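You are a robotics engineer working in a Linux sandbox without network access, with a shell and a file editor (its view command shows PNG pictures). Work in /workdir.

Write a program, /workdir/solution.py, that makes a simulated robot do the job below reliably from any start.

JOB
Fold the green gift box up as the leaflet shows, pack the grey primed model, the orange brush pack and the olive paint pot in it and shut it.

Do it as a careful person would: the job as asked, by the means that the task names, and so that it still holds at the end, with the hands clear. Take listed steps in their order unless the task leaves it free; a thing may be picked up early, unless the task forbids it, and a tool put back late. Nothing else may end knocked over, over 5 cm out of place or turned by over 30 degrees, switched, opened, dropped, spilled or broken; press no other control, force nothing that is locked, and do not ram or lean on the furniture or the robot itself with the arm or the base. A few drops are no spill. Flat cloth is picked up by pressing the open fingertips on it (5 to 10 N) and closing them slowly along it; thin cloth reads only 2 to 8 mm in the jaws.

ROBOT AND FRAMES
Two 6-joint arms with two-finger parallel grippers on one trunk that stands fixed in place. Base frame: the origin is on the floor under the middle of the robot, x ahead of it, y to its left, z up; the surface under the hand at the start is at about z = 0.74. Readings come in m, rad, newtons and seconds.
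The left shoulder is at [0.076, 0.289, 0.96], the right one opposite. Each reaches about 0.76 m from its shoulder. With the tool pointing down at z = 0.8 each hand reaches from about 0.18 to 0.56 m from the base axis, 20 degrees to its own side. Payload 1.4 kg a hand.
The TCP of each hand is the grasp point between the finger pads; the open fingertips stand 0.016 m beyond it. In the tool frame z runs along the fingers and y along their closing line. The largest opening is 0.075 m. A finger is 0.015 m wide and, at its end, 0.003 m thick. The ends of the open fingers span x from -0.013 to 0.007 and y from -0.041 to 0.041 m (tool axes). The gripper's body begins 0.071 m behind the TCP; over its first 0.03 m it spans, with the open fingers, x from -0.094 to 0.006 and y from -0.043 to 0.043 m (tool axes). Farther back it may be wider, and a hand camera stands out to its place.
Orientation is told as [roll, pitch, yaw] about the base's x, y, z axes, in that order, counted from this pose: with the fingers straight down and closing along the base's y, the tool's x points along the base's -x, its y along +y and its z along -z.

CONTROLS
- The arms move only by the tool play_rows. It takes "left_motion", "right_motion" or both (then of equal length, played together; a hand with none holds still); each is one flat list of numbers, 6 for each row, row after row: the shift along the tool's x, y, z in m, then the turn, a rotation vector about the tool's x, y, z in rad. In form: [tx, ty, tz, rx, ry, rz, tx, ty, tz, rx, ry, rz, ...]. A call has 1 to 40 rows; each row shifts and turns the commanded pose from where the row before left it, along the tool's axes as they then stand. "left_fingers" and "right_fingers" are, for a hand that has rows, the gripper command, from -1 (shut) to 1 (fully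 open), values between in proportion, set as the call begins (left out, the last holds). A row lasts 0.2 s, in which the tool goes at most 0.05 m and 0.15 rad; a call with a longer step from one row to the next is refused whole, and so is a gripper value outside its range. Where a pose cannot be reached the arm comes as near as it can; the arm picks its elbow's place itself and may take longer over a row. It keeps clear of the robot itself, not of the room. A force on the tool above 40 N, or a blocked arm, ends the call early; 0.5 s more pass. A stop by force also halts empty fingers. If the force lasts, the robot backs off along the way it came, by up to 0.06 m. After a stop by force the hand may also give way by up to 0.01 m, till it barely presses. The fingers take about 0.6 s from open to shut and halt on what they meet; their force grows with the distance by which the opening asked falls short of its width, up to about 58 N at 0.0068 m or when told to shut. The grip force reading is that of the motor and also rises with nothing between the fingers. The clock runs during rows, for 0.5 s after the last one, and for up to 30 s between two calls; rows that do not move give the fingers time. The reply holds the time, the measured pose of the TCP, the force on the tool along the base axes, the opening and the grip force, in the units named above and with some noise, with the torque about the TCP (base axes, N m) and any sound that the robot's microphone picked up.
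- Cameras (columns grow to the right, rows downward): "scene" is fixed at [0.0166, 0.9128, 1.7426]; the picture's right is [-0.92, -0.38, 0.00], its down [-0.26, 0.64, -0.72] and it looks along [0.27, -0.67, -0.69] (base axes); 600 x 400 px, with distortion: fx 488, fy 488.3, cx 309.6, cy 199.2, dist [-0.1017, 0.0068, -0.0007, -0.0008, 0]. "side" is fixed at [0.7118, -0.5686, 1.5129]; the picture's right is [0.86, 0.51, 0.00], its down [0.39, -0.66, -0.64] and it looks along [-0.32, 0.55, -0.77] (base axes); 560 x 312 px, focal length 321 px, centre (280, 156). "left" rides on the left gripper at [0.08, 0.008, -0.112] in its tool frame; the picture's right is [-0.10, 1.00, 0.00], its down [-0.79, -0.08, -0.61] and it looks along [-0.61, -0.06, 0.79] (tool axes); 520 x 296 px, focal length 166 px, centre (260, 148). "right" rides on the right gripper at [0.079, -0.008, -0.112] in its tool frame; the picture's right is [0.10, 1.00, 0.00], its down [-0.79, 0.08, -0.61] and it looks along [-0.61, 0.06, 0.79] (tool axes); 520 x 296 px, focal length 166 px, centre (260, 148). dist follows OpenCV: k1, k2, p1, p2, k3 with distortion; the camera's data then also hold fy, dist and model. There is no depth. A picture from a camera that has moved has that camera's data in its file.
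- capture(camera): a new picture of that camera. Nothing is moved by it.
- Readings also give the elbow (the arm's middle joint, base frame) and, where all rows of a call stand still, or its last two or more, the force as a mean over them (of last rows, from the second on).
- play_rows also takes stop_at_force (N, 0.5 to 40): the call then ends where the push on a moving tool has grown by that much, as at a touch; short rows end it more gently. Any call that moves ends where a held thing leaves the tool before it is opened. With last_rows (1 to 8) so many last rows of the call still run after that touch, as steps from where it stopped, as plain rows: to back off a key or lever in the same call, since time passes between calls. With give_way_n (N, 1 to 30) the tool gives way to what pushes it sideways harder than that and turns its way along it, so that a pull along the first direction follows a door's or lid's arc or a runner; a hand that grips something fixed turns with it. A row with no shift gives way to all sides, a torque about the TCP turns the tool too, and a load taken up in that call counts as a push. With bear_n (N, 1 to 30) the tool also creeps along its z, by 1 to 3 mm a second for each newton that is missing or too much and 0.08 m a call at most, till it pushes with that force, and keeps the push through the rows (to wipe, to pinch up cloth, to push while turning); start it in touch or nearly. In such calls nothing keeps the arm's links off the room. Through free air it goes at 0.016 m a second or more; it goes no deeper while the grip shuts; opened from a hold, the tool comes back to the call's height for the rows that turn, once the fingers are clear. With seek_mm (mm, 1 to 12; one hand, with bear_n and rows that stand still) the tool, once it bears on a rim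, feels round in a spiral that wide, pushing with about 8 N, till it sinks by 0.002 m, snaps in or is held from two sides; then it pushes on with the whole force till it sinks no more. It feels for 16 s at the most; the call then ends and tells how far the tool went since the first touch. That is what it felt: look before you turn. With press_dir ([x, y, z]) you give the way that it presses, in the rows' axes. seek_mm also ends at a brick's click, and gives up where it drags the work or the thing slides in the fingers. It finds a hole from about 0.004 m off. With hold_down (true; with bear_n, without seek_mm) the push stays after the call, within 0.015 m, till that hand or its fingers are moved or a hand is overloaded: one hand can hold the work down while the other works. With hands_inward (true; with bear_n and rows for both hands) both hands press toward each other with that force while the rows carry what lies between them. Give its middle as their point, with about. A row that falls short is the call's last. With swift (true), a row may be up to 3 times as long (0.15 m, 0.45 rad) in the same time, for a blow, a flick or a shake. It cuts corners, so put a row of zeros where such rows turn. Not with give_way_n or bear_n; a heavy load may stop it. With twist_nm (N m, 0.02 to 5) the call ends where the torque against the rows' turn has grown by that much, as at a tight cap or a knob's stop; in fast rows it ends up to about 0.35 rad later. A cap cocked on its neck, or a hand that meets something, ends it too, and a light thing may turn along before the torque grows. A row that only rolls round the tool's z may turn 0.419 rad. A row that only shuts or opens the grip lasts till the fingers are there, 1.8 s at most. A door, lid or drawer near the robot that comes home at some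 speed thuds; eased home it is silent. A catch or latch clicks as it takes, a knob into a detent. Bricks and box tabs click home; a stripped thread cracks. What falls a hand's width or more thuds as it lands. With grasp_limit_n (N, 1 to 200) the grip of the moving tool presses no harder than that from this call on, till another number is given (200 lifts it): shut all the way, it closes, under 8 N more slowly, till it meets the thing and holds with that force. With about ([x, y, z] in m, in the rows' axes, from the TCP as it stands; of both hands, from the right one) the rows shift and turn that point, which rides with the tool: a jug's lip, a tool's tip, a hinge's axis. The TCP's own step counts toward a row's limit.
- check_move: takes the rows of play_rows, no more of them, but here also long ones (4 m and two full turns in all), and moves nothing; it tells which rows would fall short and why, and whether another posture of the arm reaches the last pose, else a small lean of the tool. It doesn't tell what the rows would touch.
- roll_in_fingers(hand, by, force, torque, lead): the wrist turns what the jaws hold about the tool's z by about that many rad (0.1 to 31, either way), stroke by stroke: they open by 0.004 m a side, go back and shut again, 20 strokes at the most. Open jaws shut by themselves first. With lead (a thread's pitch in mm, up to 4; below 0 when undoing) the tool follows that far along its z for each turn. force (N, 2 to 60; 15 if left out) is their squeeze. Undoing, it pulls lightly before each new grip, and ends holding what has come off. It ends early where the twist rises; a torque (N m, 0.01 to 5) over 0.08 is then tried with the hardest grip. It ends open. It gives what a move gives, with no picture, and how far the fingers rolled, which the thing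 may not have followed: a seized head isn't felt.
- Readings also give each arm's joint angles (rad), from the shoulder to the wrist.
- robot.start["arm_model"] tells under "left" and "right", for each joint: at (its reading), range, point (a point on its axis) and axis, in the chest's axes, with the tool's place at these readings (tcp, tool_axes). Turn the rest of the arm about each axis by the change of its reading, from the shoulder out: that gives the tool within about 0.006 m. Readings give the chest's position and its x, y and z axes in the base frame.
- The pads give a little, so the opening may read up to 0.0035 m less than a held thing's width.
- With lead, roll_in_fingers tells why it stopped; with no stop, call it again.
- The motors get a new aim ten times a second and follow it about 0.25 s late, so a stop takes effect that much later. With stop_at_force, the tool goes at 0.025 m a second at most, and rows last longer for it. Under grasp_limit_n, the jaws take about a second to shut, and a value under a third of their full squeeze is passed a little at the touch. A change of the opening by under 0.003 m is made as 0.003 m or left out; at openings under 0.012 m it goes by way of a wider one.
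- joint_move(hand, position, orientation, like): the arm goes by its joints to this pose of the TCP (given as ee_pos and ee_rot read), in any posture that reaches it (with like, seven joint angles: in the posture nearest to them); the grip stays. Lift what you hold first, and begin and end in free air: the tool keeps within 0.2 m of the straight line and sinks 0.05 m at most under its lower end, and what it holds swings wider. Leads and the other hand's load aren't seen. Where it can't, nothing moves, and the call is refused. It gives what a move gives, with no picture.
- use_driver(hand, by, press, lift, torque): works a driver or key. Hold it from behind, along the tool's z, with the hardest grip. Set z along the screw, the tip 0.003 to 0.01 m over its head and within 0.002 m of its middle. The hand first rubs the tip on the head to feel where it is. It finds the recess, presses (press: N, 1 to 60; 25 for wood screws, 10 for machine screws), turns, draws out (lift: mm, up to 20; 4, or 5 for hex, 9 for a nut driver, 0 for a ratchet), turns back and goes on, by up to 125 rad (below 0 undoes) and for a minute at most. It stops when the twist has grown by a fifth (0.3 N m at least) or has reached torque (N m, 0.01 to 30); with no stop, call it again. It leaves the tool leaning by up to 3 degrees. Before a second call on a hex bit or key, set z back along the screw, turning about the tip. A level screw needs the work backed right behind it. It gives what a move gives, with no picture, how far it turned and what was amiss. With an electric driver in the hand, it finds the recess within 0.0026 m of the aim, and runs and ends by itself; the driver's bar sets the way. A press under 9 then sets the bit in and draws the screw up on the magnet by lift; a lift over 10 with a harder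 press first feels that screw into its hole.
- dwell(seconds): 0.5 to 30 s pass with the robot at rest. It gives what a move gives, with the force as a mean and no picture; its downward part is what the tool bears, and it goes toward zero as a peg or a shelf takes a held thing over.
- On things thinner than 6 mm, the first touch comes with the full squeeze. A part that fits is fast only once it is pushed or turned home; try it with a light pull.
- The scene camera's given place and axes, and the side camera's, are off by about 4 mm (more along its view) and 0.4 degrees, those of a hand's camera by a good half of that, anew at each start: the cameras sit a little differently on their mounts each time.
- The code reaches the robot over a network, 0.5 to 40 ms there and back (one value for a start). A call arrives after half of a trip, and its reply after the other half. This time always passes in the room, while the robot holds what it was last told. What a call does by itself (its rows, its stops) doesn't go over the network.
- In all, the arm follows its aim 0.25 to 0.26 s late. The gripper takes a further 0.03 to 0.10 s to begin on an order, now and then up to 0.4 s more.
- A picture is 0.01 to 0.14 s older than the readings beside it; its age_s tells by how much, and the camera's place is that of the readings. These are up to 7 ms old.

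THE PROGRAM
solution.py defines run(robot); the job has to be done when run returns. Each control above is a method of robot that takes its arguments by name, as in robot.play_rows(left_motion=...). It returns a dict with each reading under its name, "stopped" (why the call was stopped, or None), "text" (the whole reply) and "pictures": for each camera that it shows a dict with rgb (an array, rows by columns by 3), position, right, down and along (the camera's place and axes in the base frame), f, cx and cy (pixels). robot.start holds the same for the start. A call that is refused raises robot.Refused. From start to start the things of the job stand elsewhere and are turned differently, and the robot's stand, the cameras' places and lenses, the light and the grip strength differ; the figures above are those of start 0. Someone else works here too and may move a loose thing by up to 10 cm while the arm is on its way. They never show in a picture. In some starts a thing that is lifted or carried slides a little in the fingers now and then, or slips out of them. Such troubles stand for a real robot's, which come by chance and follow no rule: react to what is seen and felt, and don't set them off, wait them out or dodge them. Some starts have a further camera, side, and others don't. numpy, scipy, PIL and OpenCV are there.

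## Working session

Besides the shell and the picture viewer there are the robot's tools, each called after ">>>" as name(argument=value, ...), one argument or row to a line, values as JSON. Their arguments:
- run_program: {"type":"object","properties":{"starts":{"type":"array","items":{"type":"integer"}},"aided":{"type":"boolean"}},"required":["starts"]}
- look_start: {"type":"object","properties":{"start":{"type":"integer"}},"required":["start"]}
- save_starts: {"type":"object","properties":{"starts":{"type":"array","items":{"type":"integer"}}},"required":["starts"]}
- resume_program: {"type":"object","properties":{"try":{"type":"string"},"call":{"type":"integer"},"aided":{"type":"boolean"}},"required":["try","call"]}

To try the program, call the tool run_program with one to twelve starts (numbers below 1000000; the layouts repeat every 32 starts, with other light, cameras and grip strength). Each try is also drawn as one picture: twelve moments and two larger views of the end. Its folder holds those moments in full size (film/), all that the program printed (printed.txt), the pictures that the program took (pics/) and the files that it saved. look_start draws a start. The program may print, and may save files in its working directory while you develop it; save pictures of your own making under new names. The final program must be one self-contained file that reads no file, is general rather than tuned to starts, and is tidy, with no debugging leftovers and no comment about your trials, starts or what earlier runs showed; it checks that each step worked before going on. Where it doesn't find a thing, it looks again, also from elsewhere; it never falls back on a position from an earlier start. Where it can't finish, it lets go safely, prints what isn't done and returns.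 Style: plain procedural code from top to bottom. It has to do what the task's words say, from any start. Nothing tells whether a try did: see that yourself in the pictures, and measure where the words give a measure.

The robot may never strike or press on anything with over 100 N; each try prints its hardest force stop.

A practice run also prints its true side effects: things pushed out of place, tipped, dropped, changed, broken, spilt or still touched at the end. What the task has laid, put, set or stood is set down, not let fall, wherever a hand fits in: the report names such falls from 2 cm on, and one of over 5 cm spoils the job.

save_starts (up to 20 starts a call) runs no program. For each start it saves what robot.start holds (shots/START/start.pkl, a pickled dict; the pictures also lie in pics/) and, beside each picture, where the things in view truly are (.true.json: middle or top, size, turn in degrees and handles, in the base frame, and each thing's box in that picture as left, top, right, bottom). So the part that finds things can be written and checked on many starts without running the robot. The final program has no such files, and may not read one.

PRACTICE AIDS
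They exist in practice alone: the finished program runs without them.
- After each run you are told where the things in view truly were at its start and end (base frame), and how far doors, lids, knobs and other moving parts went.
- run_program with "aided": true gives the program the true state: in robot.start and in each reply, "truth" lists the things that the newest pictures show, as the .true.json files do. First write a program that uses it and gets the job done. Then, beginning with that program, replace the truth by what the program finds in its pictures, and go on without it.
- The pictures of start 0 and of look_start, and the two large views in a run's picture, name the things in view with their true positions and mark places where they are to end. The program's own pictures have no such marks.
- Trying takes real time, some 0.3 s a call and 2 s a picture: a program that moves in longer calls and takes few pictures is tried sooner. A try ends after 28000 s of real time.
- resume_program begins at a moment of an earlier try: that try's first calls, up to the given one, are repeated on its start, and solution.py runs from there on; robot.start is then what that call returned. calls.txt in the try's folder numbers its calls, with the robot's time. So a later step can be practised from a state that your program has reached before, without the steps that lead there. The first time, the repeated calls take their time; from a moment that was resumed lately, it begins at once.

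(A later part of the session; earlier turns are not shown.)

```bash
cd /workdir && cat src/d_plan.py && cat src/f_jobs.py
```

```text
# ---------------------------------------------------------------- planning

GOOD = 0.8
LEANS = range(-36, 37, 12)


def step(out, up, tilt=0, push=(0, 0), finger=0, back=0, along=0, folds=None, across=1):
    """A pose of the hand in axes (out, along, up), with its jaws across the line 'along'.

    out, up: the working point (mm); tilt: of the fingers toward out (degrees); push: out and up (N), and along;
    finger: the working point's place between the fingertips (mm outward); back: a retreat along the fingers (mm);
    folds: the creases that differ from the present ones at this step; across: 0 turns the jaws along the line."""
    return SimpleNamespace(point=np.array([out, 0, up]) / 1000, tilt=tilt, push=np.array([push[0], along, push[1]], float),
                           finger=finger / 1000, back=back / 1000, folds=folds or {}, across=across)


def polar(angle, radius, tilt=None, **more):
    """A step on a panel that stands at this angle to its parent, by default with the fingers in the panel's plane."""
    return step(radius * cos(angle), radius * sin(angle), angle - 90 if tilt is None else tilt, **more)


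def make_ways(S, hands, places, steps, flip, lean, cost, opening, tilt=0.0, low_corner=False):
    """One way through the steps for each flip of the camera's side and lean about the jaws' line.

    places has an origin and axes for each step. With low_corner, the working point is the fingertip's lowest corner."""
    points, turns, tips, forces = [], [], [], []
    corner = np.clip(np.sin(lean) * flip / 0.1, -1, 1) * 0.0075 * low_corner
    for (origin, axes), s in zip(places, steps):
        turns.append(axes @ turn(1, -np.radians(s.tilt + tilt)) @ turn(0, lean) @ turn(2, -flip * s.across * np.pi / 2) @ DOWNWARD)
        points.append(origin + apply(axes, s.point) - s.back * turns[-1][..., 2])
        tips.append(TIP + np.c_[-corner, flip * s.finger, 0 * corner])
        forces.append(apply(axes, s.push) + 0 * points[-1])
    states = [{**S.folds, **s.folds} for s in steps]
    return SimpleNamespace(hands=hands, box=S.box, poses=[np.stack(a, 1) for a in (points, turns, tips, forces)], opening=opening,
                           cost=cost + 0 * lean, room=np.ones(len(lean)), states=states,
                           card=np.concatenate([card_points(S.box, folds, 'outline') for folds in states]))


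def keep_off_card(S, ways, part, touched=(), opening=0.0, margin=0.0005, states=None):
    """Marks down the ways in which, at these steps, the fingers meet a panel other than the touched ones or the palm meets any."""
    for k in part:
        point, R, tip = [a[:, k] for a in ways.poses[:3]]
        tcp, R = np.float32(point - apply(R, tip)), np.float32(R)
        for folds in states or [ways.states[k]]:
            fine, coarse = card_points(S.box, folds, 'fine', touched), standing(card_points(S.box, folds))
            fine = np.float32(standing(fine[gap(spheres(fine, 0)[:, None], spheres(np.unique(point.round(2), axis=0), 0)) < 0.1]))
            fingers = finger_gap((fine - tcp[:, None]) @ R, opening).min(-1, initial=1)
            palm = palm_gap((np.float32(coarse) - tcp[:, None]) @ R).min(-1, initial=1)
            ways.room = np.minimum(ways.room, (np.minimum(fingers, palm - 0.004) - margin) / 0.003)
    return ways


def crease_ways(S, name, steps, shifts=(0,), leans=LEANS, opening=0.04, hands=SIDE, own=False, flips=(1, -1), best_lean=0):
    """Ways through steps at a panel's crease, shifted along it (mm); the first shift and best_lean are preferred."""
    shift, flip, lean = grid(np.array(shifts) / 1000, flips, np.radians(leans))
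    places = [crease_frame(S.box, {**S.folds, **s.folds}, name, own) for s in steps]
    places = [(origin + shift[:, None] * axes[:, 1], axes) for origin, axes in places]
    cost = 0.4 * np.abs(np.abs(lean) - np.radians(best_lean)) + 2 * np.abs(shift - shift[0])
    return make_ways(S, hands, places, steps, flip, lean, cost, opening, low_corner=PANELS[name].parent == 'floor' and not own)


def hold_ways(S, spots, push, lines=(0, 45, 90, 135), states=None, hands=SIDE, leans=(0, -18, 18, -36, 36)):
    """Ways to pin the card to the table with shut fingers at one of the spots (mm), pushing as given in the box's axes."""
    k, line, flip, lean = grid(np.arange(len(spots)), np.radians(lines), (1, -1), np.radians(leans))
    place = carried(np.c_[spots, np.zeros(len(spots))] / 1000, S.box)[k], turn(2, S.box[2] + line)
    steps = [step(0, 60), step(0, 11), step(0, 3, push=(0, -4)), step(0, 3)]
    ways = make_ways(S, hands, [place] * 4, steps, flip, lean, 0.3 * np.abs(lean), 0.0, low_corner=True)
    ways.poses[3][:, 3] = turn(2, S.box[2]) @ push
    ways.spot = np.array(spots)[k]
    return keep_off_card(S, keep_off_card(S, ways, [0], margin=0.002), [3], margin=0.004, states=states)


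def moved(poses, old, new):
    """Poses that ride along as the box goes from old to new; new may have one pose for each step."""
    (A, a), (B, b) = lying(old), lying(new)
    M = B @ A.T
    return [apply(M, poses[0] - a) + b, M @ poses[1], poses[2], apply(M, poses[3])]


def rate(S, hand, poses, opening, room=1.0, things=()):
    """How well the arm can do each row of poses (GOOD is with ease, 0 not at all), and its spheres as it truly stands and as commanded."""
    points, R, tips, forces = poses
    true = backward(hand, points - apply(R, tips), R)
    backing = np.where((forces[..., 2] < -2.5) & (points[..., 2] < TABLE + 0.07), points[..., 0] - S.edge, 1).min(-1)
    score = np.minimum(np.minimum(room, backing / 0.025), joint_room(true).min(-1) / 0.15 + 0.5)
    k = np.flatnonzero(score > 0)
    joints = np.stack(aim(S, hand, *[a[k] for a in poses]), 1)
    lag = length(np.diff(forward(hand, joints)[0], axis=1)).max((1, 2))
    score[k] = np.min([score[k], joint_room(joints).min((1, 2)) / 0.15, (0.108 - lag) / 0.02], 0)
    joints[:, 0] = true[k]
    shapes, k = balls(hand, joints[score[k] > 0], opening), k[score[k] > 0]
    bulk = shapes[:, 0, :, FINGER_BALLS:]
    over = (bulk[..., 2] - bulk[..., 3]).min((1, 2)) - TABLE
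    clear = np.minimum(wall_gap(S, shapes[:, 0]), gap(shapes[:, 0], np.concatenate([NOTHING, *things]))).min(1)
    score[k] = np.min([score[k], (body_gap(hand, shapes).min((1, 2)) - 0.005) / 0.02, (over - 0.008) / 0.012, clear / 0.01], 0)
    return np.minimum(score, GOOD), dict(zip(k, shapes))


def options(S, sets, box, things=()):
    """The ways of these sets that a hand can do with the box at this pose, the best first; those tried in vain come later."""
    found = []
    for ways in sets:
        poses = moved(ways.poses, ways.box, box)
        for hand in ways.hands:
            score, shapes = rate(S, hand, poses, ways.opening, ways.room, things)
            found += [SimpleNamespace(hand=hand, index=k, box=box, poses=[a[k] for a in poses], opening=ways.opening, shape=shapes[k],
                                      score=score[k], cost=ways.cost[k] / 2 + 0.12 * S.tried.count((hand, k)), at=None, extra=np.zeros(6))
                      for k in np.flatnonzero(score > 0)]
    return sorted(found, key=lambda way: way.cost - way.score)


def moved_points(S, points, box):
    M, origin = lying(S.box)
    return carried(np.atleast_2d(points - origin) @ M, box).reshape(np.shape(points))


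def card_room(S, points, box):
    """How well points of the card keep off the robot and the furniture, and the card stays on the table, with the box at this pose."""
    points, middle = moved_points(S, points, box), moved_points(S, card_points(S.box, S.folds), box).mean(0)
    return min((plate_gap(points).min() - 0.004) / 0.015, wall_gap(S, spheres(points, 0)) / 0.012, (min(middle[0], box[0]) - S.edge - 0.035) / 0.03)


def job(work, aid=(), meet=(slice(None), [3]), in_line=(0, 1.0), then=()):
    """Sets of ways for the working hand and for the aiding hand, and the jobs that must follow with the box in the same place.

    meet: the steps of each at which the hands must keep apart; in_line: an axis of the box, and how far apart along it the hands may push."""
    return SimpleNamespace(work=work, aid=aid, meet=meet, in_line=in_line, then=then)


def choose(S, task, box, things=()):
    """The score and the best way, or pair of ways, for a job with the box at this pose."""
    limit = min([card_room(S, task.work[0].card, box)] + [choose(S, later, box, things)[0] for later in task.then])
    workers = options(S, task.work, box, things) if limit > 0 else []
    if not workers or not task.aid:
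        return (min(limit, workers[0].score), workers[:1]) if workers else (0, [])
    helpers, best, top = options(S, task.aid, box, things), (0, []), -0.5
    axis = turn(2, box[2])[:, task.in_line[0]]
    for way in workers[:40]:
        near = [h for h in helpers if h.hand != way.hand and min(way.score, h.score) - way.cost - h.cost > top
                and abs((h.poses[0][-1] - way.poses[0][2]) @ axis) <= task.in_line[1]][:100]
        if near:
            apart = gap(np.array([h.shape[:, task.meet[1]].reshape(-1, 4) for h in near]), way.shape[:, task.meet[0]])
            for helper, space in zip(near, (apart - 0.008) / 0.022):
                score = min(way.score, helper.score, space)
                if score > 0 and score - way.cost - helper.cost > top:
                    top, best = score - way.cost - helper.cost, (min(score, limit), [way, helper])
    return best


SIDES = ('far side', 'near side')
EARS = ('far front ear', 'near front ear', 'far back ear', 'near back ear')
FRONT = ('front wall', 'wall top', 'inner wall', *EARS[:2])


def sweep_job(S):
    def edge(roll, push, lift, out=48):
        return step(out, -1.4, -10 - roll / 2, (-push, lift), 22, folds={'roll': roll, 'near side': roll})
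    steps = [step(60, 40, -10, finger=22), step(60, 7, -10, finger=22), step(60, -1.4, -10, (0, -3), 22), step(48, -1.4, -10, (-7, -2), 22)]
    steps += [edge(roll, 7, 1.4 * min(1, roll / 12)) for roll in (1, 6, 12, 20, 30, 40, 48, 56)]
    steps += [edge(45, 7, 0.3), edge(35, 5, 0.3), edge(26, 4, 0.3), edge(24, 0, 0, 73)]
    tipped = [{**S.folds, 'roll': roll, 'near side': roll} for roll in (20, 40, 58)]
    work = crease_ways(S, 'far side', steps, (0, -20, 20, -40, 40), range(-24, 25, 12), 0.044, ['left'])
    aid = hold_ways(S, [(-104.4, y) for y in (0, -30, 30)], (3.5, 0, -17), states=tipped)
    return job([work], [aid], in_line=(1, 0.021), then=[far_side_job(S, ['left'])])


def fold_steps(name, radius, first):
    up = [polar(angle, radius, push=(0, -3 - 2 * (angle > 100)), folds={name: angle}) for angle in (first, 72, 90, 108, 125)]
    down = [polar(angle, radius, push=(0, -2), folds={name: angle}) for angle in (108, 90, 72)]
    return up + down + [polar(72, radius, back=55, folds={name: 70})]


def far_side_job(S, hands=SIDE):
    steps = [step(62, 45, -35, finger=27), step(62, 5, -35, finger=27), step(34, 0, -35, (-1, -2), 27)] + fold_steps('far side', 21, 55)
    return job([crease_ways(S, 'far side', steps, (0, -20, 20, -40, 40), opening=0.055, hands=hands)])


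def near_side_job(S):
    work = []
    for tilt in (-40, -34, -28):
        steps = [step(62, 40, tilt, finger=21), step(62, 7, tilt, finger=21), step(62, -1.4, tilt, (0, -4.5), 21), step(31, -1.4, tilt, (-5, -5), 21),
                 step(28, -1.4, tilt, (-2, -3), 5)] + fold_steps('near side', 30, 90 + tilt)
        work.append(crease_ways(S, 'near side', steps, (0, -25, 25, -50, 50), opening=0.036))
        work[-1].cost += (tilt + 40) / 30
    return job(work, [hold_ways(S, [(x, y) for x in (0, -40, 40) for y in (-100, 100, -150, 160)], (-2, 0, -15))])


def press_job(S, name):
    def onto(angle, radius, *push):
        return polar(angle, radius, 0, push=push, finger=-3, folds={name: angle})
    force = min(14.5 + 2 * S.tries, 18)
    steps = [step(50, 74, finger=-3), step(45, 31, finger=-3), onto(100, 35, -3, 0), onto(118, 37, -3.5, -2), onto(138, 36, -5, -9),
             onto(149, 36, -5, -force), onto(138, 35, -2, -5), onto(115, 34, -1, 0), step(20, 34, finger=-3), step(20, 74, finger=-3)]
    aid = hold_ways(S, [(x, y) for x in (0, -40, 40) for y in (-100, 100, -150, 160)], PANELS[name].axes @ [3.5, 0, -18])
    return job([crease_ways(S, name, steps, (0, -20, 20), range(-24, 25, 12), 0.0)], [aid])


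def ear_job(S, name, top):
    now, side = S.folds[name], {PANELS[name].parent: 88}
    first, rest = max(now + 10, 10), 0.6 * top + 4
    def at(angle, radius=36, **more):
        return polar(angle, radius, folds={name: angle, **side}, **more)
    middle = (first + now) / 2
    steps = [polar(middle, 38, first - 90, back=back) for back in (50, 0)]
    steps += [at(angle) for angle in np.linspace(first, top, 5)] + [at((top + rest) / 2), at(rest), at(rest, back=50)]
    work = crease_ways(S, name, steps, [0], [s * a for s in (1, -1) for a in (90, 78, 102, 66, 114)], 0.04, best_lean=90)
    aid = hold_ways(S, [(x, y) for x in (0, -60, 60) for y in (-40, 40, -150, 160)], (0, 0, -12))
    aid.cost += 4 * length(aid.spot / 1000 - PANELS[name].crease[:2])
    return job([keep_off_card(S, work, range(2, 7), [name])], [aid])


def front_job(S):
    def link(wall, inner, *push, roll=0):
        folds = {'front wall': wall, 'wall top': inner - wall, 'roll': roll}
        return step(49 * cos(wall) + 25 * cos(inner), 49 * sin(wall) + 25 * sin(inner), inner - 90, push or (0, 0), folds=folds)
    steps = [step(125, 69, -46, finger=28), step(115, 13, -46, finger=28), step(80, 13, -46, finger=28), step(78, 13, -46),
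             link(25, 55, 0, 3), link(50, 70, -4, 3), link(75, 80, -5, 1), link(90, 88, -5, 0), link(80, 85), link(58, 78), link(58, 78)]
    steps[-1].back = 0.06
    work = crease_ways(S, 'front wall', steps, [-50], opening=0.05)
    steps = [step(4, 82, -3), polar(88, 33, -3), step(0, 76, -3), step(1, 47, -2, (0, -5)), step(1, 33, -2, (0, -9), along=4),
             step(1, 33, -2, (0, -9), along=5), polar(90, 33, 2), step(0, 82)]
    aid = keep_off_card(S, crease_ways(S, 'near side', steps, (-22, -30, -14, 0), range(-36, 37, 6), 0.02), [1], ['near side'], 0.035, -0.002)
    return job([work], [aid], (slice(2, 9), slice(2, 6)))


def upright_job(S, name, angle):
    steps = [polar(90, 28, back=50), polar(90, 28), polar(angle, 28, folds={name: angle})]
    return job([keep_off_card(S, crease_ways(S, name, steps, (0, -20, 20)), [1], [name], 0.04)])


def roll_job(S):
    def upon(angle, radius, normal, toward):
        c, s = cos(angle), sin(angle)
        return step(-radius * s + 1.4 * c, 49 + radius * c + 1.4 * s, 0, (toward * s - normal * c, -normal * s - toward * c), -29)
    wall = np.clip(S.folds['front wall'], 30, 55)
    if S.folds['inner wall'] < 30:
        opening, out, up = 0.055, 101 * cos(wall) + 20, 101 * sin(wall) - 12
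        steps = [step(out, 119, finger=-29), step(out, up, finger=-29), step(40, 71, 0, (-1, 0), -29), upon(0, 36, 3, 0), upon(25, 32, 5, 1.5),
                 upon(45, 24, 7, 3), upon(65, 18, 10, 3), upon(85, 17, 13, 2), upon(100, 17, 17, 0), step(-16, 43, 0, (2, -24), -29),
                 step(-16, 24, 0, (3, -8), -29)]
    else:
        opening = 0.033
        steps = [step(out, up, tilt, push, 18) for out, up, tilt, *push in (
            (100, 62, -62, 0, 0), (55, 25, -62, 0, 0), (28, 26, -62, 0, 0), (14, 29, -62, -3, 0), (3, 32, -55, -5, 0), (3, 35, -40, -5, 0),
            (3, 38, -25, -4, -2), (3, 38, -12, -3, -4), (3, 34, 0, -2, -6), (3, 27, 0, -1, -8), (3, 20, 0, 0, -8))]
    steps += [step(-3, 17, 0, (0, -4)), step(-3, 13, 0, (0, -14)), step(1, 22, -10, (0, 4)), step(-3, 13, 0, (0, -2)), step(-3, 63),
              step(-5.5, 61), step(-5.5, 51, 0, (0, -12)), step(-5.5, 51, 0, (0, -21)), step(-5.5, 51, 0, (0, -30)), step(-5.5, 51), step(-3, 90)]
    work = crease_ways(S, 'front wall', steps, (0, -12, 12), range(-24, 25, 12), opening)
    aid = hold_ways(S, [(x, y) for x in (0, -20, 20) for y in (13, 28, 43)], (0, -2, -18))
    return job([keep_off_card(S, work, [12], FRONT, 0.03)], [aid], in_line=(0, 0.021))


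def wall_grip(S, steps, shifts=(0, -25, 25)):
    return keep_off_card(S, crease_ways(S, 'front wall', steps, shifts, range(-30, 31, 15), 0.045), [1], FRONT, 0.045)


def back_job(S):
    def tray(pitch, push, back=0):
        return step(-3.3, 23, push=(0, -push), back=back, folds={'pitch': pitch})
    def flap(pitch, wall, lid, back=0, push=0):
        return step(19, 0, -90, (3 * push, 1.5 * push), back=back, folds={'pitch': pitch, 'back wall': wall, 'lid': lid})
    aid = wall_grip(S, [tray(0, 0, 60), tray(0, 0), tray(12, 3), tray(25, 3), tray(12, 4), tray(0, 8)])
    steps = [flap(25, 0, 0, 60), flap(25, 0, 0), flap(12, 13, 0)] + [flap(0, wall, 0, push=1) for wall in (25, 45, 70, 91)]
    steps += [flap(0, 93, 0), flap(0, 70, 0), flap(0, 54, 0), flap(0, 54, 0, 50)]
    work = crease_ways(S, 'flap', steps, (0, -30, 30), range(-30, 31, 15), 0.06, own=True)
    return job([work], [aid], (slice(None), [5]))


def twist_job(S, name, first, top, shifts):
    now, wall, rest = S.folds[name], S.folds['back wall'], 0.595 * top + 2
    middle, last, work = (first + now) / 2 if now > 30 else first, max(rest, first - 10), []
    for end in (15, 30, 45, 60, 75):
        steps = [polar(middle, 36, first - 90, back=30), polar(middle, 20, first - 90), polar(first, 20, folds={name: first})]
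        steps += [polar(angle, 20, folds={name: angle, 'back wall': wall + (end - wall) * share})
                  for angle, share in (((first + top) / 2, 0.5), (top, 1), ((top + rest) / 2, 0.5))]
        steps += [polar(last, 20, folds={name: last}), polar(last, 42, back=28, folds={name: rest})]
        work.append(keep_off_card(S, crease_ways(S, name, steps, shifts, range(-75, 76, 15), 0.03), (2, 3, 4), [name]))
        work[-1].cost += abs(end - wall) / 200
    aid = wall_grip(S, [step(-3.3, 23, back=60), step(-3.3, 23), step(-3.3, 23, push=(0, -8))])
    return job(work, [aid], (slice(None), [2]))


def shut_job(S):
    def upon(out, up, *push):
        """The backs of both fingers over the front wall."""
        return step(out, up, -30, push or (0, 0), across=0)
    def pinch(lid, flap, *push, back=0):
        """The outer finger on the flap and the inner one on the lid."""
        reach = 142.8 + 28 * cos(flap) / sin(flap) + 1.4
        return step(reach * sin(lid) + 28 * cos(lid) - 153.2, 50.4 + reach * cos(lid) - 28 * sin(lid), 54 - lid, push or (0, 0), 25, back)
    def lid(wall, angle, tilt, push, out=122, off=0, finger=0, brace=0):
        wall, angle = max(wall, S.folds['back wall']), max(angle, S.folds['lid'])
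        a = wall + angle
        return step(out, -3 - off, -tilt - a, (-brace * cos(a), push + brace * sin(a)), finger, folds={'back wall': wall, 'lid': angle})
    def span(angle, tilt, push, brace=0):
        """One finger on the lid and the other behind the back wall."""
        return lid(90, angle, tilt, push, (73 * cos(tilt) - 0.8 + 3 * cos(angle)) / sin(angle), 0, -37, brace)
    ajar = np.clip(S.folds['lid'] + 14, 62, 69)
    steps = [upon(-4, 90), upon(-12, 66), upon(-12, 55, 0, -3), upon(-12, 55, -2, -17), upon(-12, 55, 0, -3), upon(-10, 60), upon(32, 75), upon(32, 155),
             pinch(54, 50, back=28), pinch(54, 50), pinch(ajar, 56, 0.5, -1.5), pinch(ajar, 75, -1.5, -1.5), pinch(ajar, 93, -3, -2),
             pinch(ajar + 1, 110, -3.5, -2.3), pinch(71, 110, -3, -1.5), pinch(78, 108, -3, -1.5), pinch(78, 100, -2, -1, back=5),
             pinch(78, 84, back=12), pinch(78, 70, back=70)]
    aid = crease_ways(S, 'front wall', steps, [0], (0, -10, 10, -20, 20), 0.05)
    steps = [lid(0, 0, 58, 0, 175, 22), lid(0, 0, 58, 0, 125, 12), lid(50, 0, 58, 0.5), lid(70, 0, 55, 1), lid(90, 0, 52, 1.5), lid(90, 20, 48, 2),
             lid(90, 38, 45, 2.3, 95), lid(90, 46, 42, 3, 62), lid(90, 46, 42, 3, 60, 0, -37), lid(90, 51, 42, 3, 62, 0, -37), span(54, 44, 3),
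             span(54, 44, 0, 0.5), span(54, 44, 0, 1.5), span(54, 44, 0, 2.5), span(56, 43, 0, 3), span(68, 40, 0, 3), span(78, 38, 4, 3),
             span(82, 36, 9, 2), span(88, 30, 10, 1), span(90, 26, 14), span(90, 26, 0), lid(90, 90, 26, 0, 60, 60, -37)]
    work = crease_ways(S, 'lid', steps, [0], range(-30, 31, 15), 0.07, own=True)
    return job([work], [aid], (slice(0, 6), [3]))
```

```bash
cd /workdir && cat src/h_look.py && cat src/j_box.py
```

```text
# ---------------------------------------------------------------- looking

# For the left hand (the right one mirrors them): the camera's place, the point looked at, and the heading.
ROOM_VIEWS = (((0.36, 0.33, 1.08), (0.45, 0.12), -80), ((0.24, 0.22, 1.1), (0.42, 0.05), -30), ((0.25, 0.1, 1.12), (0.6, 0.1), 0),
              ((0.36, 0.12, 1.08), (0.45, 0.25), 70), ((0.25, 0.33, 1.1), (0.38, 0.36), 10))
# The same, with the camera's place and the point looked at counted from the box.
BLANK_VIEWS = (((-0.12, 0.2, 0.3), (0, 0.02), -50), ((0.04, 0.2, 0.24), (0.02, 0.06), -110), ((-0.15, 0.04, 0.2), (-0.02, 0.06), 0),
               ((0, 0, 0.24), (0.02, 0.1), 70), ((-0.04, 0.02, 0.22), (0.06, -0.04), -40))
BOX_VIEWS = (((-0.12, 0.22, 0.31), (0, 0.01), -50), ((0.03, 0.24, 0.27), (0, 0), -95), ((-0.16, 0.05, 0.3), (0, 0), -10))


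def tour(S, places, origin=(0, 0, 0)):
    views = []
    for hand, side in SIDE.items():
        if len(places) > 1:
            route(S, OTHER[hand], home(OTHER[hand]))
        for eye, target, heading in places:
            views += view_from(S, hand, np.add(origin, np.multiply(eye, [1, side, 1])), np.add(origin[:2], np.multiply(target, [1, side])), side * heading)
    return views


def over_box(S):
    return np.r_[card_points(S.box, S.folds).mean(0)[:2], TABLE]


def take_bearings(S, places, near_box):
    """Looks at the flat blank from many places and calibrates both arms on it; gives the views."""
    for _ in range(3):
        views = tour(S, places, over_box(S) if near_box else (0, 0, 0))
        guesses = [(S.box, (0.125, 0.125, 0.6))] if near_box else [((0.47, 0.15, yaw), (0.2, 0.35, np.pi / 2)) for yaw in (0, np.pi)]
        boxes = [search_box(views[1::3], S.folds, *guess, 0.025) for guess in guesses]
        sightings = max([[seen for seen in (sight_blank(S, view, box) for view in views) if seen] for box in boxes], key=len)
        if all(sum(seen.hand == hand for seen in sightings) >= 2 for hand in SIDE) and np.percentile(calibrate(S, S.rounds + [sightings]), 85) < 8:
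            S.rounds.append(sightings)
            for view in views:
                place_camera(S, view)
            return views
    raise GiveUp('the flat blank was not found')


def spot_items(S, views, names, least=0.42):
    for name in names:
        pose, quality = find_item(S, views, name, (0.5, 0, 0), (0.3, 0.46))
        S.items.pop(name, None)
        if quality > least:
            S.items[name] = pose


def seek_item(S, name):
    """Looks for an item all over the table, from other places each time."""
    for places, least in ((ROOM_VIEWS[1::3], 0.48), (ROOM_VIEWS[::2], 0.4), (ROOM_VIEWS, 0.3)):
        spot_items(S, tour(S, places), [name], least)
        if name in S.items:
            return
    raise GiveUp(f'the {name} was not found')


def survey(S):
    views = take_bearings(S, ROOM_VIEWS, False)
    low = map_table(S, views)
    spot_items(S, views[1::2] + views[-2:-1], ITEMS)
    for name in ITEMS:
        if name not in S.items:
            seek_item(S, name)
    for x, y, _, radius in np.concatenate(item_spheres(S)):
        low &= length(CELLS[..., :2] - [x, y]) > radius + 0.04
    S.low = distance_to(ndimage.binary_opening(low, iterations=3))
    S.surveyed = True


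def look(S):
    """Finds the box's pose and the angles of its creases anew."""
    views, guesses = [], [S.folds]
    if S.folds['lid'] > 25:
        guesses += [{**S.folds, 'back wall': 90, 'lid': 90, 'flap': 88}, {**S.folds, 'back wall': 45, 'lid': 10}]
    if 'inner wall' in S.creased and S.folds['inner wall'] > 30:
        guesses += [{**S.folds, 'front wall': 49, 'wall top': 52, 'inner wall': 55}]
    for places in BOX_VIEWS:
        views += tour(S, [places], over_box(S))
        fit = max([fit_folded(S, views, S.box, folds) for folds in guesses], key=lambda f: f.merit)
        if fit.found.sum() < 0.65 * fit.due.sum():
            other = fit_folded(S, views, search_box(views, S.folds, S.box, (0.12, 0.12, 0.7), 0.015), S.folds)
            fit = max(fit, other, key=lambda f: f.merit)
        if fit.found.sum() > max(0.6 * fit.due.sum(), 45):
            break
    if fit.found.sum() < max(0.45 * fit.due.sum(), 30):
        raise GiveUp('the box was lost from sight')
    S.box = fit.box
    S.folds.update({name: fit.folds[name] for name in S.creased})


def glance(S, hand):
    """Checks from where a hand is that the box is still in its place."""
    fit = fit_card([take_view(S, hand)], S.box, S.folds, np.r_[0.004, 0.004, 0.02, np.full(len(HINGES), 0.02)], (0.001, 0.003), (6, 4, 3, 2))
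    if fit.due.sum() > 20 and fit.found.sum() < 0.3 * fit.due.sum():
        raise Miss('the box is not where it was')
    return fit


def begin(robot):
    S = SimpleNamespace(robot=robot, reply=robot.start, white={}, offset={}, mount={}, command={}, adrift=set(SIDE), sounds='', rounds=[], surveyed=False,
                        box=np.array([0.45, 0.15, 0]), folds={name: 0.0 for name in HINGES + ['roll']}, creased=set(), items={}, packed={},
                        tries=0, tried=[], edge=0.15, tall=0.55 - CELLS[..., 0], low=np.ones(CELLS.shape[:2]))
    for hand in SIDE:
        (p, R), picture = read_pose(S, hand), robot.start['pictures'][hand]
        S.mount[hand] = (picture['position'] - p) @ R, R.T @ np.c_[picture['right'], picture['down'], picture['along']]
        S.offset[hand], S.command[hand] = np.zeros(6), read_joints(S, hand)
    S.given_mount = dict(S.mount)
    return S
# ---------------------------------------------------------------- moving the box

ENOUGH = 0.45


def usual_place(S, stage):
    """Where both hands reach best for the sides (stage 0), the walls (1) and the lid (2)."""
    x, y, yaw = ((0.41, 0.085, 33), (0.4, 0.04, -5), (0.42, 0.04, 17))[stage]
    return np.array([max(x, S.edge + 0.105), y, np.radians(yaw)])


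def best_place(S, tasks, usual):
    """The pose of the box, not far from the usual one, at which the hardest of these jobs is easiest."""
    things, known, best = item_spheres(S), {}, (0, 0, 0)

    def merit(k):
        if k not in known:
            score = min(choose(S, task, usual + np.multiply(k, [0.015, 0.02, 0.12]), things)[0] for task in tasks)
            known[k] = min(score, 0.7) - 0.025 * length(k), score
        return known[k]

    moves = sorted(zip(*grid(range(-4, 4), range(-3, 3), range(-3, 3))), key=length)
    for k in moves:
        if 0.7 - 0.025 * length(k) < merit(best)[0] or (len(known) > 90 and merit(best)[1] > 0.25):
            break
        best = max(best, k, key=merit)
    return merit(best)[1], usual + np.multiply(best, [0.015, 0.02, 0.12])


def box_path(S, goal):
    """Poses that lead the box to goal, turning it about the middle of the card."""
    middle = (over_box(S) - lying(S.box)[1]) @ turn(2, S.box[2])
    ends = [np.r_[carried([middle], pose)[0, :2], yaw] for pose, yaw in ((S.box, S.box[2]), (goal, S.box[2] + wrap(goal[2] - S.box[2])))]
    return np.array([np.r_[carried([-middle], pose)[0, :2], pose[2]] for pose in np.linspace(*ends, 5)])


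def path_room(S, path):
    points, things = card_points(S.box, S.folds, 'outline'), np.concatenate([NOTHING, *item_spheres(S)])
    rooms = [min(card_room(S, points, pose), gap(spheres(moved_points(S, card_points(S.box, S.folds), pose), 0), things) / 0.012) for pose in path]
    return min(rooms[1:]) - min(rooms[0] - 0.3, 0)


def slide_holds(S, path):
    """Two holds, well apart, with which the hands can slide the card along path; None if there are none."""
    spots = np.array([(x, y, 0) for x in (0, -60, 60) for y in (-155, -100, -40, 40, 100, 165, 240)]) / 1000
    k, line, flip, lean = grid(np.arange(len(spots)), np.arange(4) * np.pi / 4, (1, -1), np.radians([0, -18, 18, -34, 34, -47, 47]))
    points = carried(spots, path)[:, k]
    steps = [step(0, 60), step(0, 11), step(0, 3, push=(0, -4))] + [step(0, 3, push=(0, -11))] * 7 + [step(0, 3), step(0, 60)]
    ways = make_ways(S, SIDE, [(points[j], turn(2, line)) for j in (0, 0, 0, 0, 0, 1, 2, 3, 4, 4, 4, 4)], steps, flip, lean, 0.3 * np.abs(lean), 0.0, low_corner=True)
    heading = np.gradient(points, axis=0).transpose(1, 0, 2)
    ways.poses[3][:, 4:9] += 4.6 * heading / np.maximum(length(heading), 0.002)[..., None]
    best = {}
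    for way in options(S, [keep_off_card(S, ways, [0, 3], margin=0.003)], S.box, item_spheres(S)):
        best.setdefault((way.hand, k[way.index]), []).append(way)
    pairs = []
    for a, b in ((a, b) for (h, i), A in best.items() for (g, j), B in best.items() if h < g and length(spots[i] - spots[j]) > 0.11 for a in A[:2] for b in B[:2]):
        score = min(a.score, b.score, *[(gap(a.shape[:, j].reshape(-1, 4), b.shape[:, j]) - 0.015) / 0.03 for j in (3, 6, 9)])
        pairs.append((score > 0.25, score - a.cost - b.cost + 2 * min(length(a.poses[0][3] - b.poses[0][3]), 0.25), len(pairs), (a, b)))
    return max(pairs)[3] if pairs and max(pairs)[0] else None


def slide(S, goal):
    """Slides the card toward goal under the fingertips of both hands, as far as they reach in one stroke."""
    change = np.r_[(goal - S.box)[:2], wrap(goal[2] - S.box[2])]
    middle, most = box_path(S, goal), min(1.2, 0.8 / max(abs(change[2]), 0.01))
    for share in most * np.array([1, 0.8, 0.6, 0.4, 0.25]):
        for aside in ((0, 0), (-0.03, 0), (0, -0.04), (-0.06, 0), (0.03, 0), (-0.03, -0.06), (0, 0.04))[:1 if share > 0.9 else None]:
            pivot = np.r_[over_box(S)[:2] + share * (moved_points(S, over_box(S), middle[-1]) - over_box(S))[:2] + aside, S.box[2] + share * change[2]]
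            path = box_path(S, np.r_[carried([(lying(S.box)[1] - over_box(S)) @ turn(2, S.box[2])], pivot)[0, :2], pivot[2]])
            holds = path_room(S, path) > 0.2 and slide_holds(S, path)
            if holds:
                for way in holds:
                    make_room(S, way)
                    pin(S, way)
                together(S, [(way, range(4, 12)) for way in holds], [0.015] + [0.006] * 4 + [0.015, 0.025, 0.03])
                S.box = path[3] + 0.3 * (path[4] - path[3])
                return
    raise GiveUp('the blank cannot be slid to where it can be folded')


def drag(S, goal):
    """Draws the box to goal by a wall that stands; False if none can be held all the way."""
    path, sets = box_path(S, goal), []
    for name in ['front wall'] if S.folds['inner wall'] > 60 else [name for name in SIDES if S.folds[name] > 60]:
        grip = [step(-3.3, 25, back=back) if name == 'front wall' else polar(S.folds[name], 28, back=back) for back in [55] + [0] * 5 + [55]]
        ways = crease_ways(S, name, grip, (0, -25, 25), range(-30, 31, 15), 0.04)
        keep_off_card(S, ways, [1], (name, *FRONT), 0.04)
        ways.poses = moved(ways.poses, S.box, path[[0, 0, 1, 2, 3, 4, 4]])
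        sets.append(ways)
    for way in options(S, sets, S.box, item_spheres(S))[:1] if path_room(S, path) > 0 else ():
        if way.score > 0.25:
            make_room(S, way)
            arrive(S, way)
            follow(S, way, [1], fix=1)
            grip_card(S, way, 1)
            follow(S, way, range(2, 6), 0.012, fix=1)
            play(S, {way.hand: [S.command[way.hand]]}, still=2, jaws=0.035)
            follow(S, way, [6])
            S.box = path[-1]
            return True
    return False


def move_box(S, goal):
    for _ in range(10):
        if length((goal - S.box)[:2]) < 0.008 and abs(wrap(goal[2] - S.box[2])) < 0.06:
            return
        if not drag(S, goal):
            slide(S, goal)
        look(S)


def bring_blank(S):
    look(S)
    move_box(S, best_place(S, [sweep_job(S), near_side_job(S)], usual_place(S, 0))[1])
    take_bearings(S, BLANK_VIEWS, True)


def prepare(S, stage, make, *details):
    """The ways to do a job, after the box is moved to a better place for it if need be."""
    for _ in range(3):
        task = make(S, *details)
        score, ways = choose(S, task, S.box, item_spheres(S))
        if score >= ENOUGH:
            break
        better, goal = best_place(S, [task], usual_place(S, stage))
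        if better < score + 0.12 and score > 0.1 or better <= 0:
            break
        move_box(S, goal)
        ways = []
    if not ways:
        score, ways = choose(S, make(S, *details), S.box, item_spheres(S))
    if not ways:
        raise GiveUp('the hands do not reach the box as they must')
    for way in ways:
        S.tried.append((way.hand, way.index))
        make_room(S, way)
    return ways
```

```bash
cd /workdir && grep -n -A14 "def near_side_job" tmp/src_110/f_jobs.py; grep -n -A12 "def raise_near_side" tmp/src_110/k_fold.py; cat tmp/lg.sh tmp/rd.sh; cat dev/shim.py; cat dev/r1.py dev/r3.py
```

```text
24:def near_side_job(S):
25-    work = []
26-    for tilt in (-40, -34, -28):
27-        steps = [step(62, 40, tilt, finger=21), step(62, 7, tilt, finger=21), step(62, -1.4, tilt, (0, -3), 21), step(30, -1.4, tilt, (-4, -3), 21),
28-                 step(28, -1.4, tilt, (-2, -3), 5)] + fold_steps('near side', 34, 90 + tilt)
29-        work.append(crease_ways(S, 'near side', steps, (0, -25, 25, -50, 50), opening=0.036))
30-        work[-1].cost += (tilt + 40) / 30
31-    return job(work)
32-
33-
34-def press_job(S, name):
35-    def onto(angle, radius, *push):
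36-        return polar(angle, radius, 0, push=push, finger=-3, folds={name: angle})
37-    steps = [step(50, 74, finger=-3), step(45, 29, finger=-3), onto(100, 33, -3, 0), onto(125, 34, -4, -4), onto(138, 35, -4, -9), onto(149, 35, -4, -13),
38-             onto(138, 35, -2, -5), onto(115, 34, -1, 0), step(20, 34, finger=-3), step(20, 74, finger=-3)]
72:def raise_near_side(S):
73-    way, = prepare(S, 0, near_side_job)
74-    arrive(S, way)
75-    glance(S, way.hand)
76-    follow(S, way, [1], 0.03, fix=1)
77-    follow(S, way, [2, 3], (0.004, 0.008))
78-    grip_card(S, way, 4)
79-    fold_over(S, way, 'near side', 5)
80-
81-
82-def press_side(S, name):
83-    """Presses a side far inward for a while, so that it springs back no further than upright."""
84-    work, aid = prepare(S, 0, press_job, name)
# compact trace of the newest run
d=$(ls -d /workdir/runs/${1:-*}* | tail -1); grep -v 'stops so far' $d/log.txt | tail -${2:-14} | sed -E 's/ NW[0-9]+ FWi[0-9]+ NB[0-9]+ FB[0-9]+//; s/ box 0\.[0-9]+ (0\.[0-9]+) 0\.7[0-9]+ [0-9]+/ \1/; s/\[ *-?[0-9]+ +/[/g; s/f\[ *-?[0-9.]+ +/f[/g; s/  +/ /g' | cut -c1-150
# readings of run $1 between times $2 and $3, optionally of one hand $4
awk -v a=$2 -v b=$3 '$2>=a && $2<=b' /workdir/runs/$1/readings.txt | sed -E 's/play_rows//; s/\.//g; s/  +/ /g; s/\[ /[/g; s/-0\b/0/g' | if [ "$4" = l ]; then sed -E 's/ r \[.* w[0-9]+//'; elif [ "$4" = r ]; then sed -E 's/ l \[.* r \[/ [/'; else cat; fi | cut -c1-110


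# ================= dev shim
import pickle, time, os, traceback
np.set_printoptions(precision=3, suppress=True, linewidth=200)
class Spy:
    def __init__(s, r): s.r = r; s.start = r.start; s.Refused = r.Refused; s.truth = {}; s.log = open('log.txt', 'a'); s.read = open('readings.txt', 'a'); s.note(r.start); s.n = 0
    def note(s, r):
        for t in r.get('truth', []):
            s.truth[t['name'].replace('green gift box', '').strip() or 'box'] = dict(t, time=r.get('time'))
    def __getattr__(s, n):
        def f(**k):
            r = getattr(s.r, n)(**k); s.note(r); s.n += 1; s.last = r
            if n != 'capture': print(s.n, f"{r['time']:.1f}", n, *[f"{h[0]} {np.array(r[h + '_ee_pos']) * 1e3 // 1} F{np.round(r[h + '_contact_force'])} w{r[h + '_gripper_width'] * 1e3:.1f}" for h in SIDE], r.get('heard', ''), file=s.read, flush=True)
            for l in r.get('text', '').split('\n'):
                if l.strip() and not l.startswith(('time', 'left_', 'right_', 'chest', 'left joints', 'right joints', 'truth', 'taken', 'stops so far')): print('  >>', n, r.get('time'), l[:200], file=s.log, flush=True)
            return r
        return f
def dump(S, name):
    pickle.dump({**{k: v for k, v in S.__dict__.items() if k not in ('robot', 'reply')}, 'when': S.reply['time']}, open(name + '.pkl', 'wb'))
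def load(robot, path):
    return SimpleNamespace(robot=robot, reply=robot.start, **pickle.load(open(path, 'rb')))
_take_view = take_view
def take_view(S, hand):
    view = _take_view(S, hand)
    os.makedirs('views', exist_ok=True)
    pickle.dump(dict(reply={k: v for k, v in S.reply.items() if k not in ('text', 'pictures', 'truth')}, shot=S.robot.last, hand=hand, command=dict(S.command), offset=dict(S.offset), mount=dict(S.mount), given=S.given_mount, box=S.box, folds=dict(S.folds),
                     creased=set(S.creased), truth=dict(S.robot.truth), white=dict(S.white)), open(f'views/{len(os.listdir("views")):03d}.pkl', 'wb'))
    return view
SHORT={'near side':'NS','far side':'FS','near front ear':'NF','far front ear':'FF','near back ear':'NB','far back ear':'FB','front wall':'FW','wall top':'WT','inner wall':'IW','back wall':'BW','lid':'LID','near wing':'NW','far wing':'FWi','flap':'FL'}
def tname(n): return n.replace('near','left').replace('far','right').replace('wing','lid wing').replace('flap','lid flap')
def say(S, *a):
    print(f"{S.reply['time']:.0f}s", *a, file=S.robot.log, flush=True)
def report(S):
    T = S.robot.truth; s = f"box {S.box[0]:.3f} {S.box[1]:.3f} {np.degrees(wrap(S.box[2])):.0f}"
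    if 'box' in T:
        s += ' off ' + str(np.r_[(S.box[:2] - T['box']['centre'][:2]) * 1e3, np.degrees(wrap(S.box[2] - np.radians(T['box']['yaw'])))].round(1))
    for n, k in SHORT.items():
        t = T.get(tname(n), {}).get('now')
        if n in S.creased or abs((t or 0) - S.folds[n]) > 14 and t is not None: s += f" {k}={S.folds[n]:.0f}" + ('' if t is None or abs(t - S.folds[n]) < 2.5 else f"({t:.0f})")
    return s
def traced(name, after=None):
    f = globals()[name]
    def g(S, *a, **k):
        if not after: say(S, name, *[x.round(3) if isinstance(x, np.ndarray) else x for x in a if isinstance(x, (str, int, np.ndarray))])
        try: r = f(S, *a, **k)
        except (Miss, GiveUp) as e:
            if not getattr(e, 'told', 0): say(S, '!!', type(e).__name__, e, [x.name + ':' + str(x.lineno) for x in traceback.extract_tb(e.__traceback__) if x.name != 'g'][:4]); e.told = 1
            raise
        if after: say(S, ' ', name, after(S, r, *a))
        return r
    globals()[name] = g
for n in ('raise_far_side', 'raise_near_side', 'press_side', 'fold_ear', 'raise_front', 'straighten', 'roll_in', 'raise_back', 'twist', 'shut', 'slide', 'carry_item', 'rake', 'seek_item', 'move_box', 'let_go'): traced(n)
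traced('look', lambda S, r: report(S))
traced('take_bearings', lambda S, r, *a: f"{len(S.rounds[-1])} {report(S)} " + str({h[0]: np.degrees(S.offset[h]).round(1).tolist() for h in SIDE}))
traced('survey', lambda S, r: f"edge {S.edge:.3f} " + str({n: p.round(3).tolist() for n, p in S.items.items()}))
traced('prepare', lambda S, r, *a: ' '.join(f'{w.hand[0]}{w.index}:{w.score:.2f}' for w in r))
traced('best_place', lambda S, r, *a: f'{r[0]:.2f} {r[1]}')
traced('sight_item', lambda S, r, h, n, sp: f'{r*1e3:.0f} {S.items[n]}')
traced('glance', lambda S, r, h: f'{r.found.sum():.0f}/{r.due.sum():.0f} {((r.box - S.box) * [1e3, 1e3, 57]).round(1)}')

_until = until; _until.__defaults__ = (4, look)
def until(S, *a, **k):
    dump(S, f"s{S.robot.n:04d}"); return _until(S, *a, **k)
def start_no(): return os.getcwd().split('_start')[-1]
def find_state(robot):
    import glob
    for f in sorted(glob.glob(f'/workdir/runs/*_start{start_no()}/s*.pkl'))[::-1]:
        if os.path.getsize(f) and abs(pickle.load(open(f, 'rb')).get('when', -9) - robot.start['time']) < 0.35: return f
SNAPS = []
def snap(S, label='', cams=('scene', 'side')):
    ims = []; keep = S.reply
    for c in cams:
        try: p = S.robot.capture(camera=c)['pictures'][c]
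        except Exception: continue
        A = np.c_[p['right'], p['down'], p['along']]; l = (np.r_[S.box[:2], TABLE + 0.06] - p['position']) @ A; u, v = p['f'] * l[:2] / l[2] + [p['cx'], p['cy']]; r = p['f'] * 0.2 / l[2]
        ims.append(cv2.warpAffine(np.uint8(p['rgb']), np.array([[120 / r, 0, 120 - u * 120 / r], [0, 120 / r, 120 - v * 120 / r]]), (240, 240), flags=cv2.INTER_CUBIC))
    im = np.concatenate(ims); cv2.putText(im, str(label), (2, 14), 0, 0.5, (255, 255, 0)); SNAPS.append(im)
    rows = [np.concatenate((SNAPS[k:k + 6] + [0 * im] * 6)[:6], 1) for k in range(0, len(SNAPS), 6)]; cv2.imwrite('snaps.png', np.concatenate(rows)[..., ::-1])
    T = S.robot.truth; b = T.get('box'); M = turn(2, S.box[2]); out = []
    for h in SIDE:
        p, f = felt(S, h); out.append(f"{h[0]} {((p - lying(S.box)[1]) @ M * 1e3).round().astype(int)} f{(f @ M).round(1)}")
    say(S, label, f"box {b['centre'][0]:.3f} {b['centre'][1]:.3f} {b['centre'][2]:.3f} {b['yaw']:.0f}", *[f"{SHORT[n]}{T[tname(n)]['now']:.0f}" for n in WATCH if tname(n) in T], *out)
WATCH = ['back wall', 'lid', 'flap', 'near wing', 'far wing', 'near back ear', 'far back ear']
def go(robot, first=0, last=99, state=None):
    robot = Spy(robot); S = load(robot, state or find_state(robot)) if first else begin(robot); t = time.time()
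    try:
        for k, stage in list(enumerate(STAGES))[first:last + 1]:
            dump(S, f'stage{k}'); say(S, f'## {k} {stage.__name__} call {robot.n} real {time.time() - t:.0f}'); stage(S)
        dump(S, f'stage{k + 1}'); let_go(S); print('done', stage.__name__, robot.n, report(S))
    except (GiveUp, Miss) as e:
        print('gave up', stage.__name__, e, report(S)); dump(S, 'end')
    except Exception:
        print(traceback.format_exc()[-600:]); dump(S, 'end')
    return S
def run(robot): go(robot)
_follow = follow; SPOIL = [start_no() in ('10', '14')]
def follow(S, way, steps, *a, **k):
    if SPOIL[0] and len(way.poses[0]) == 22 and list(steps) == [10] and S.folds['lid'] < 20:
        SPOIL[0] = False; raise Miss('spoilt on purpose')
    return _follow(S, way, steps, *a, **k)
def run(robot): go(robot)
```

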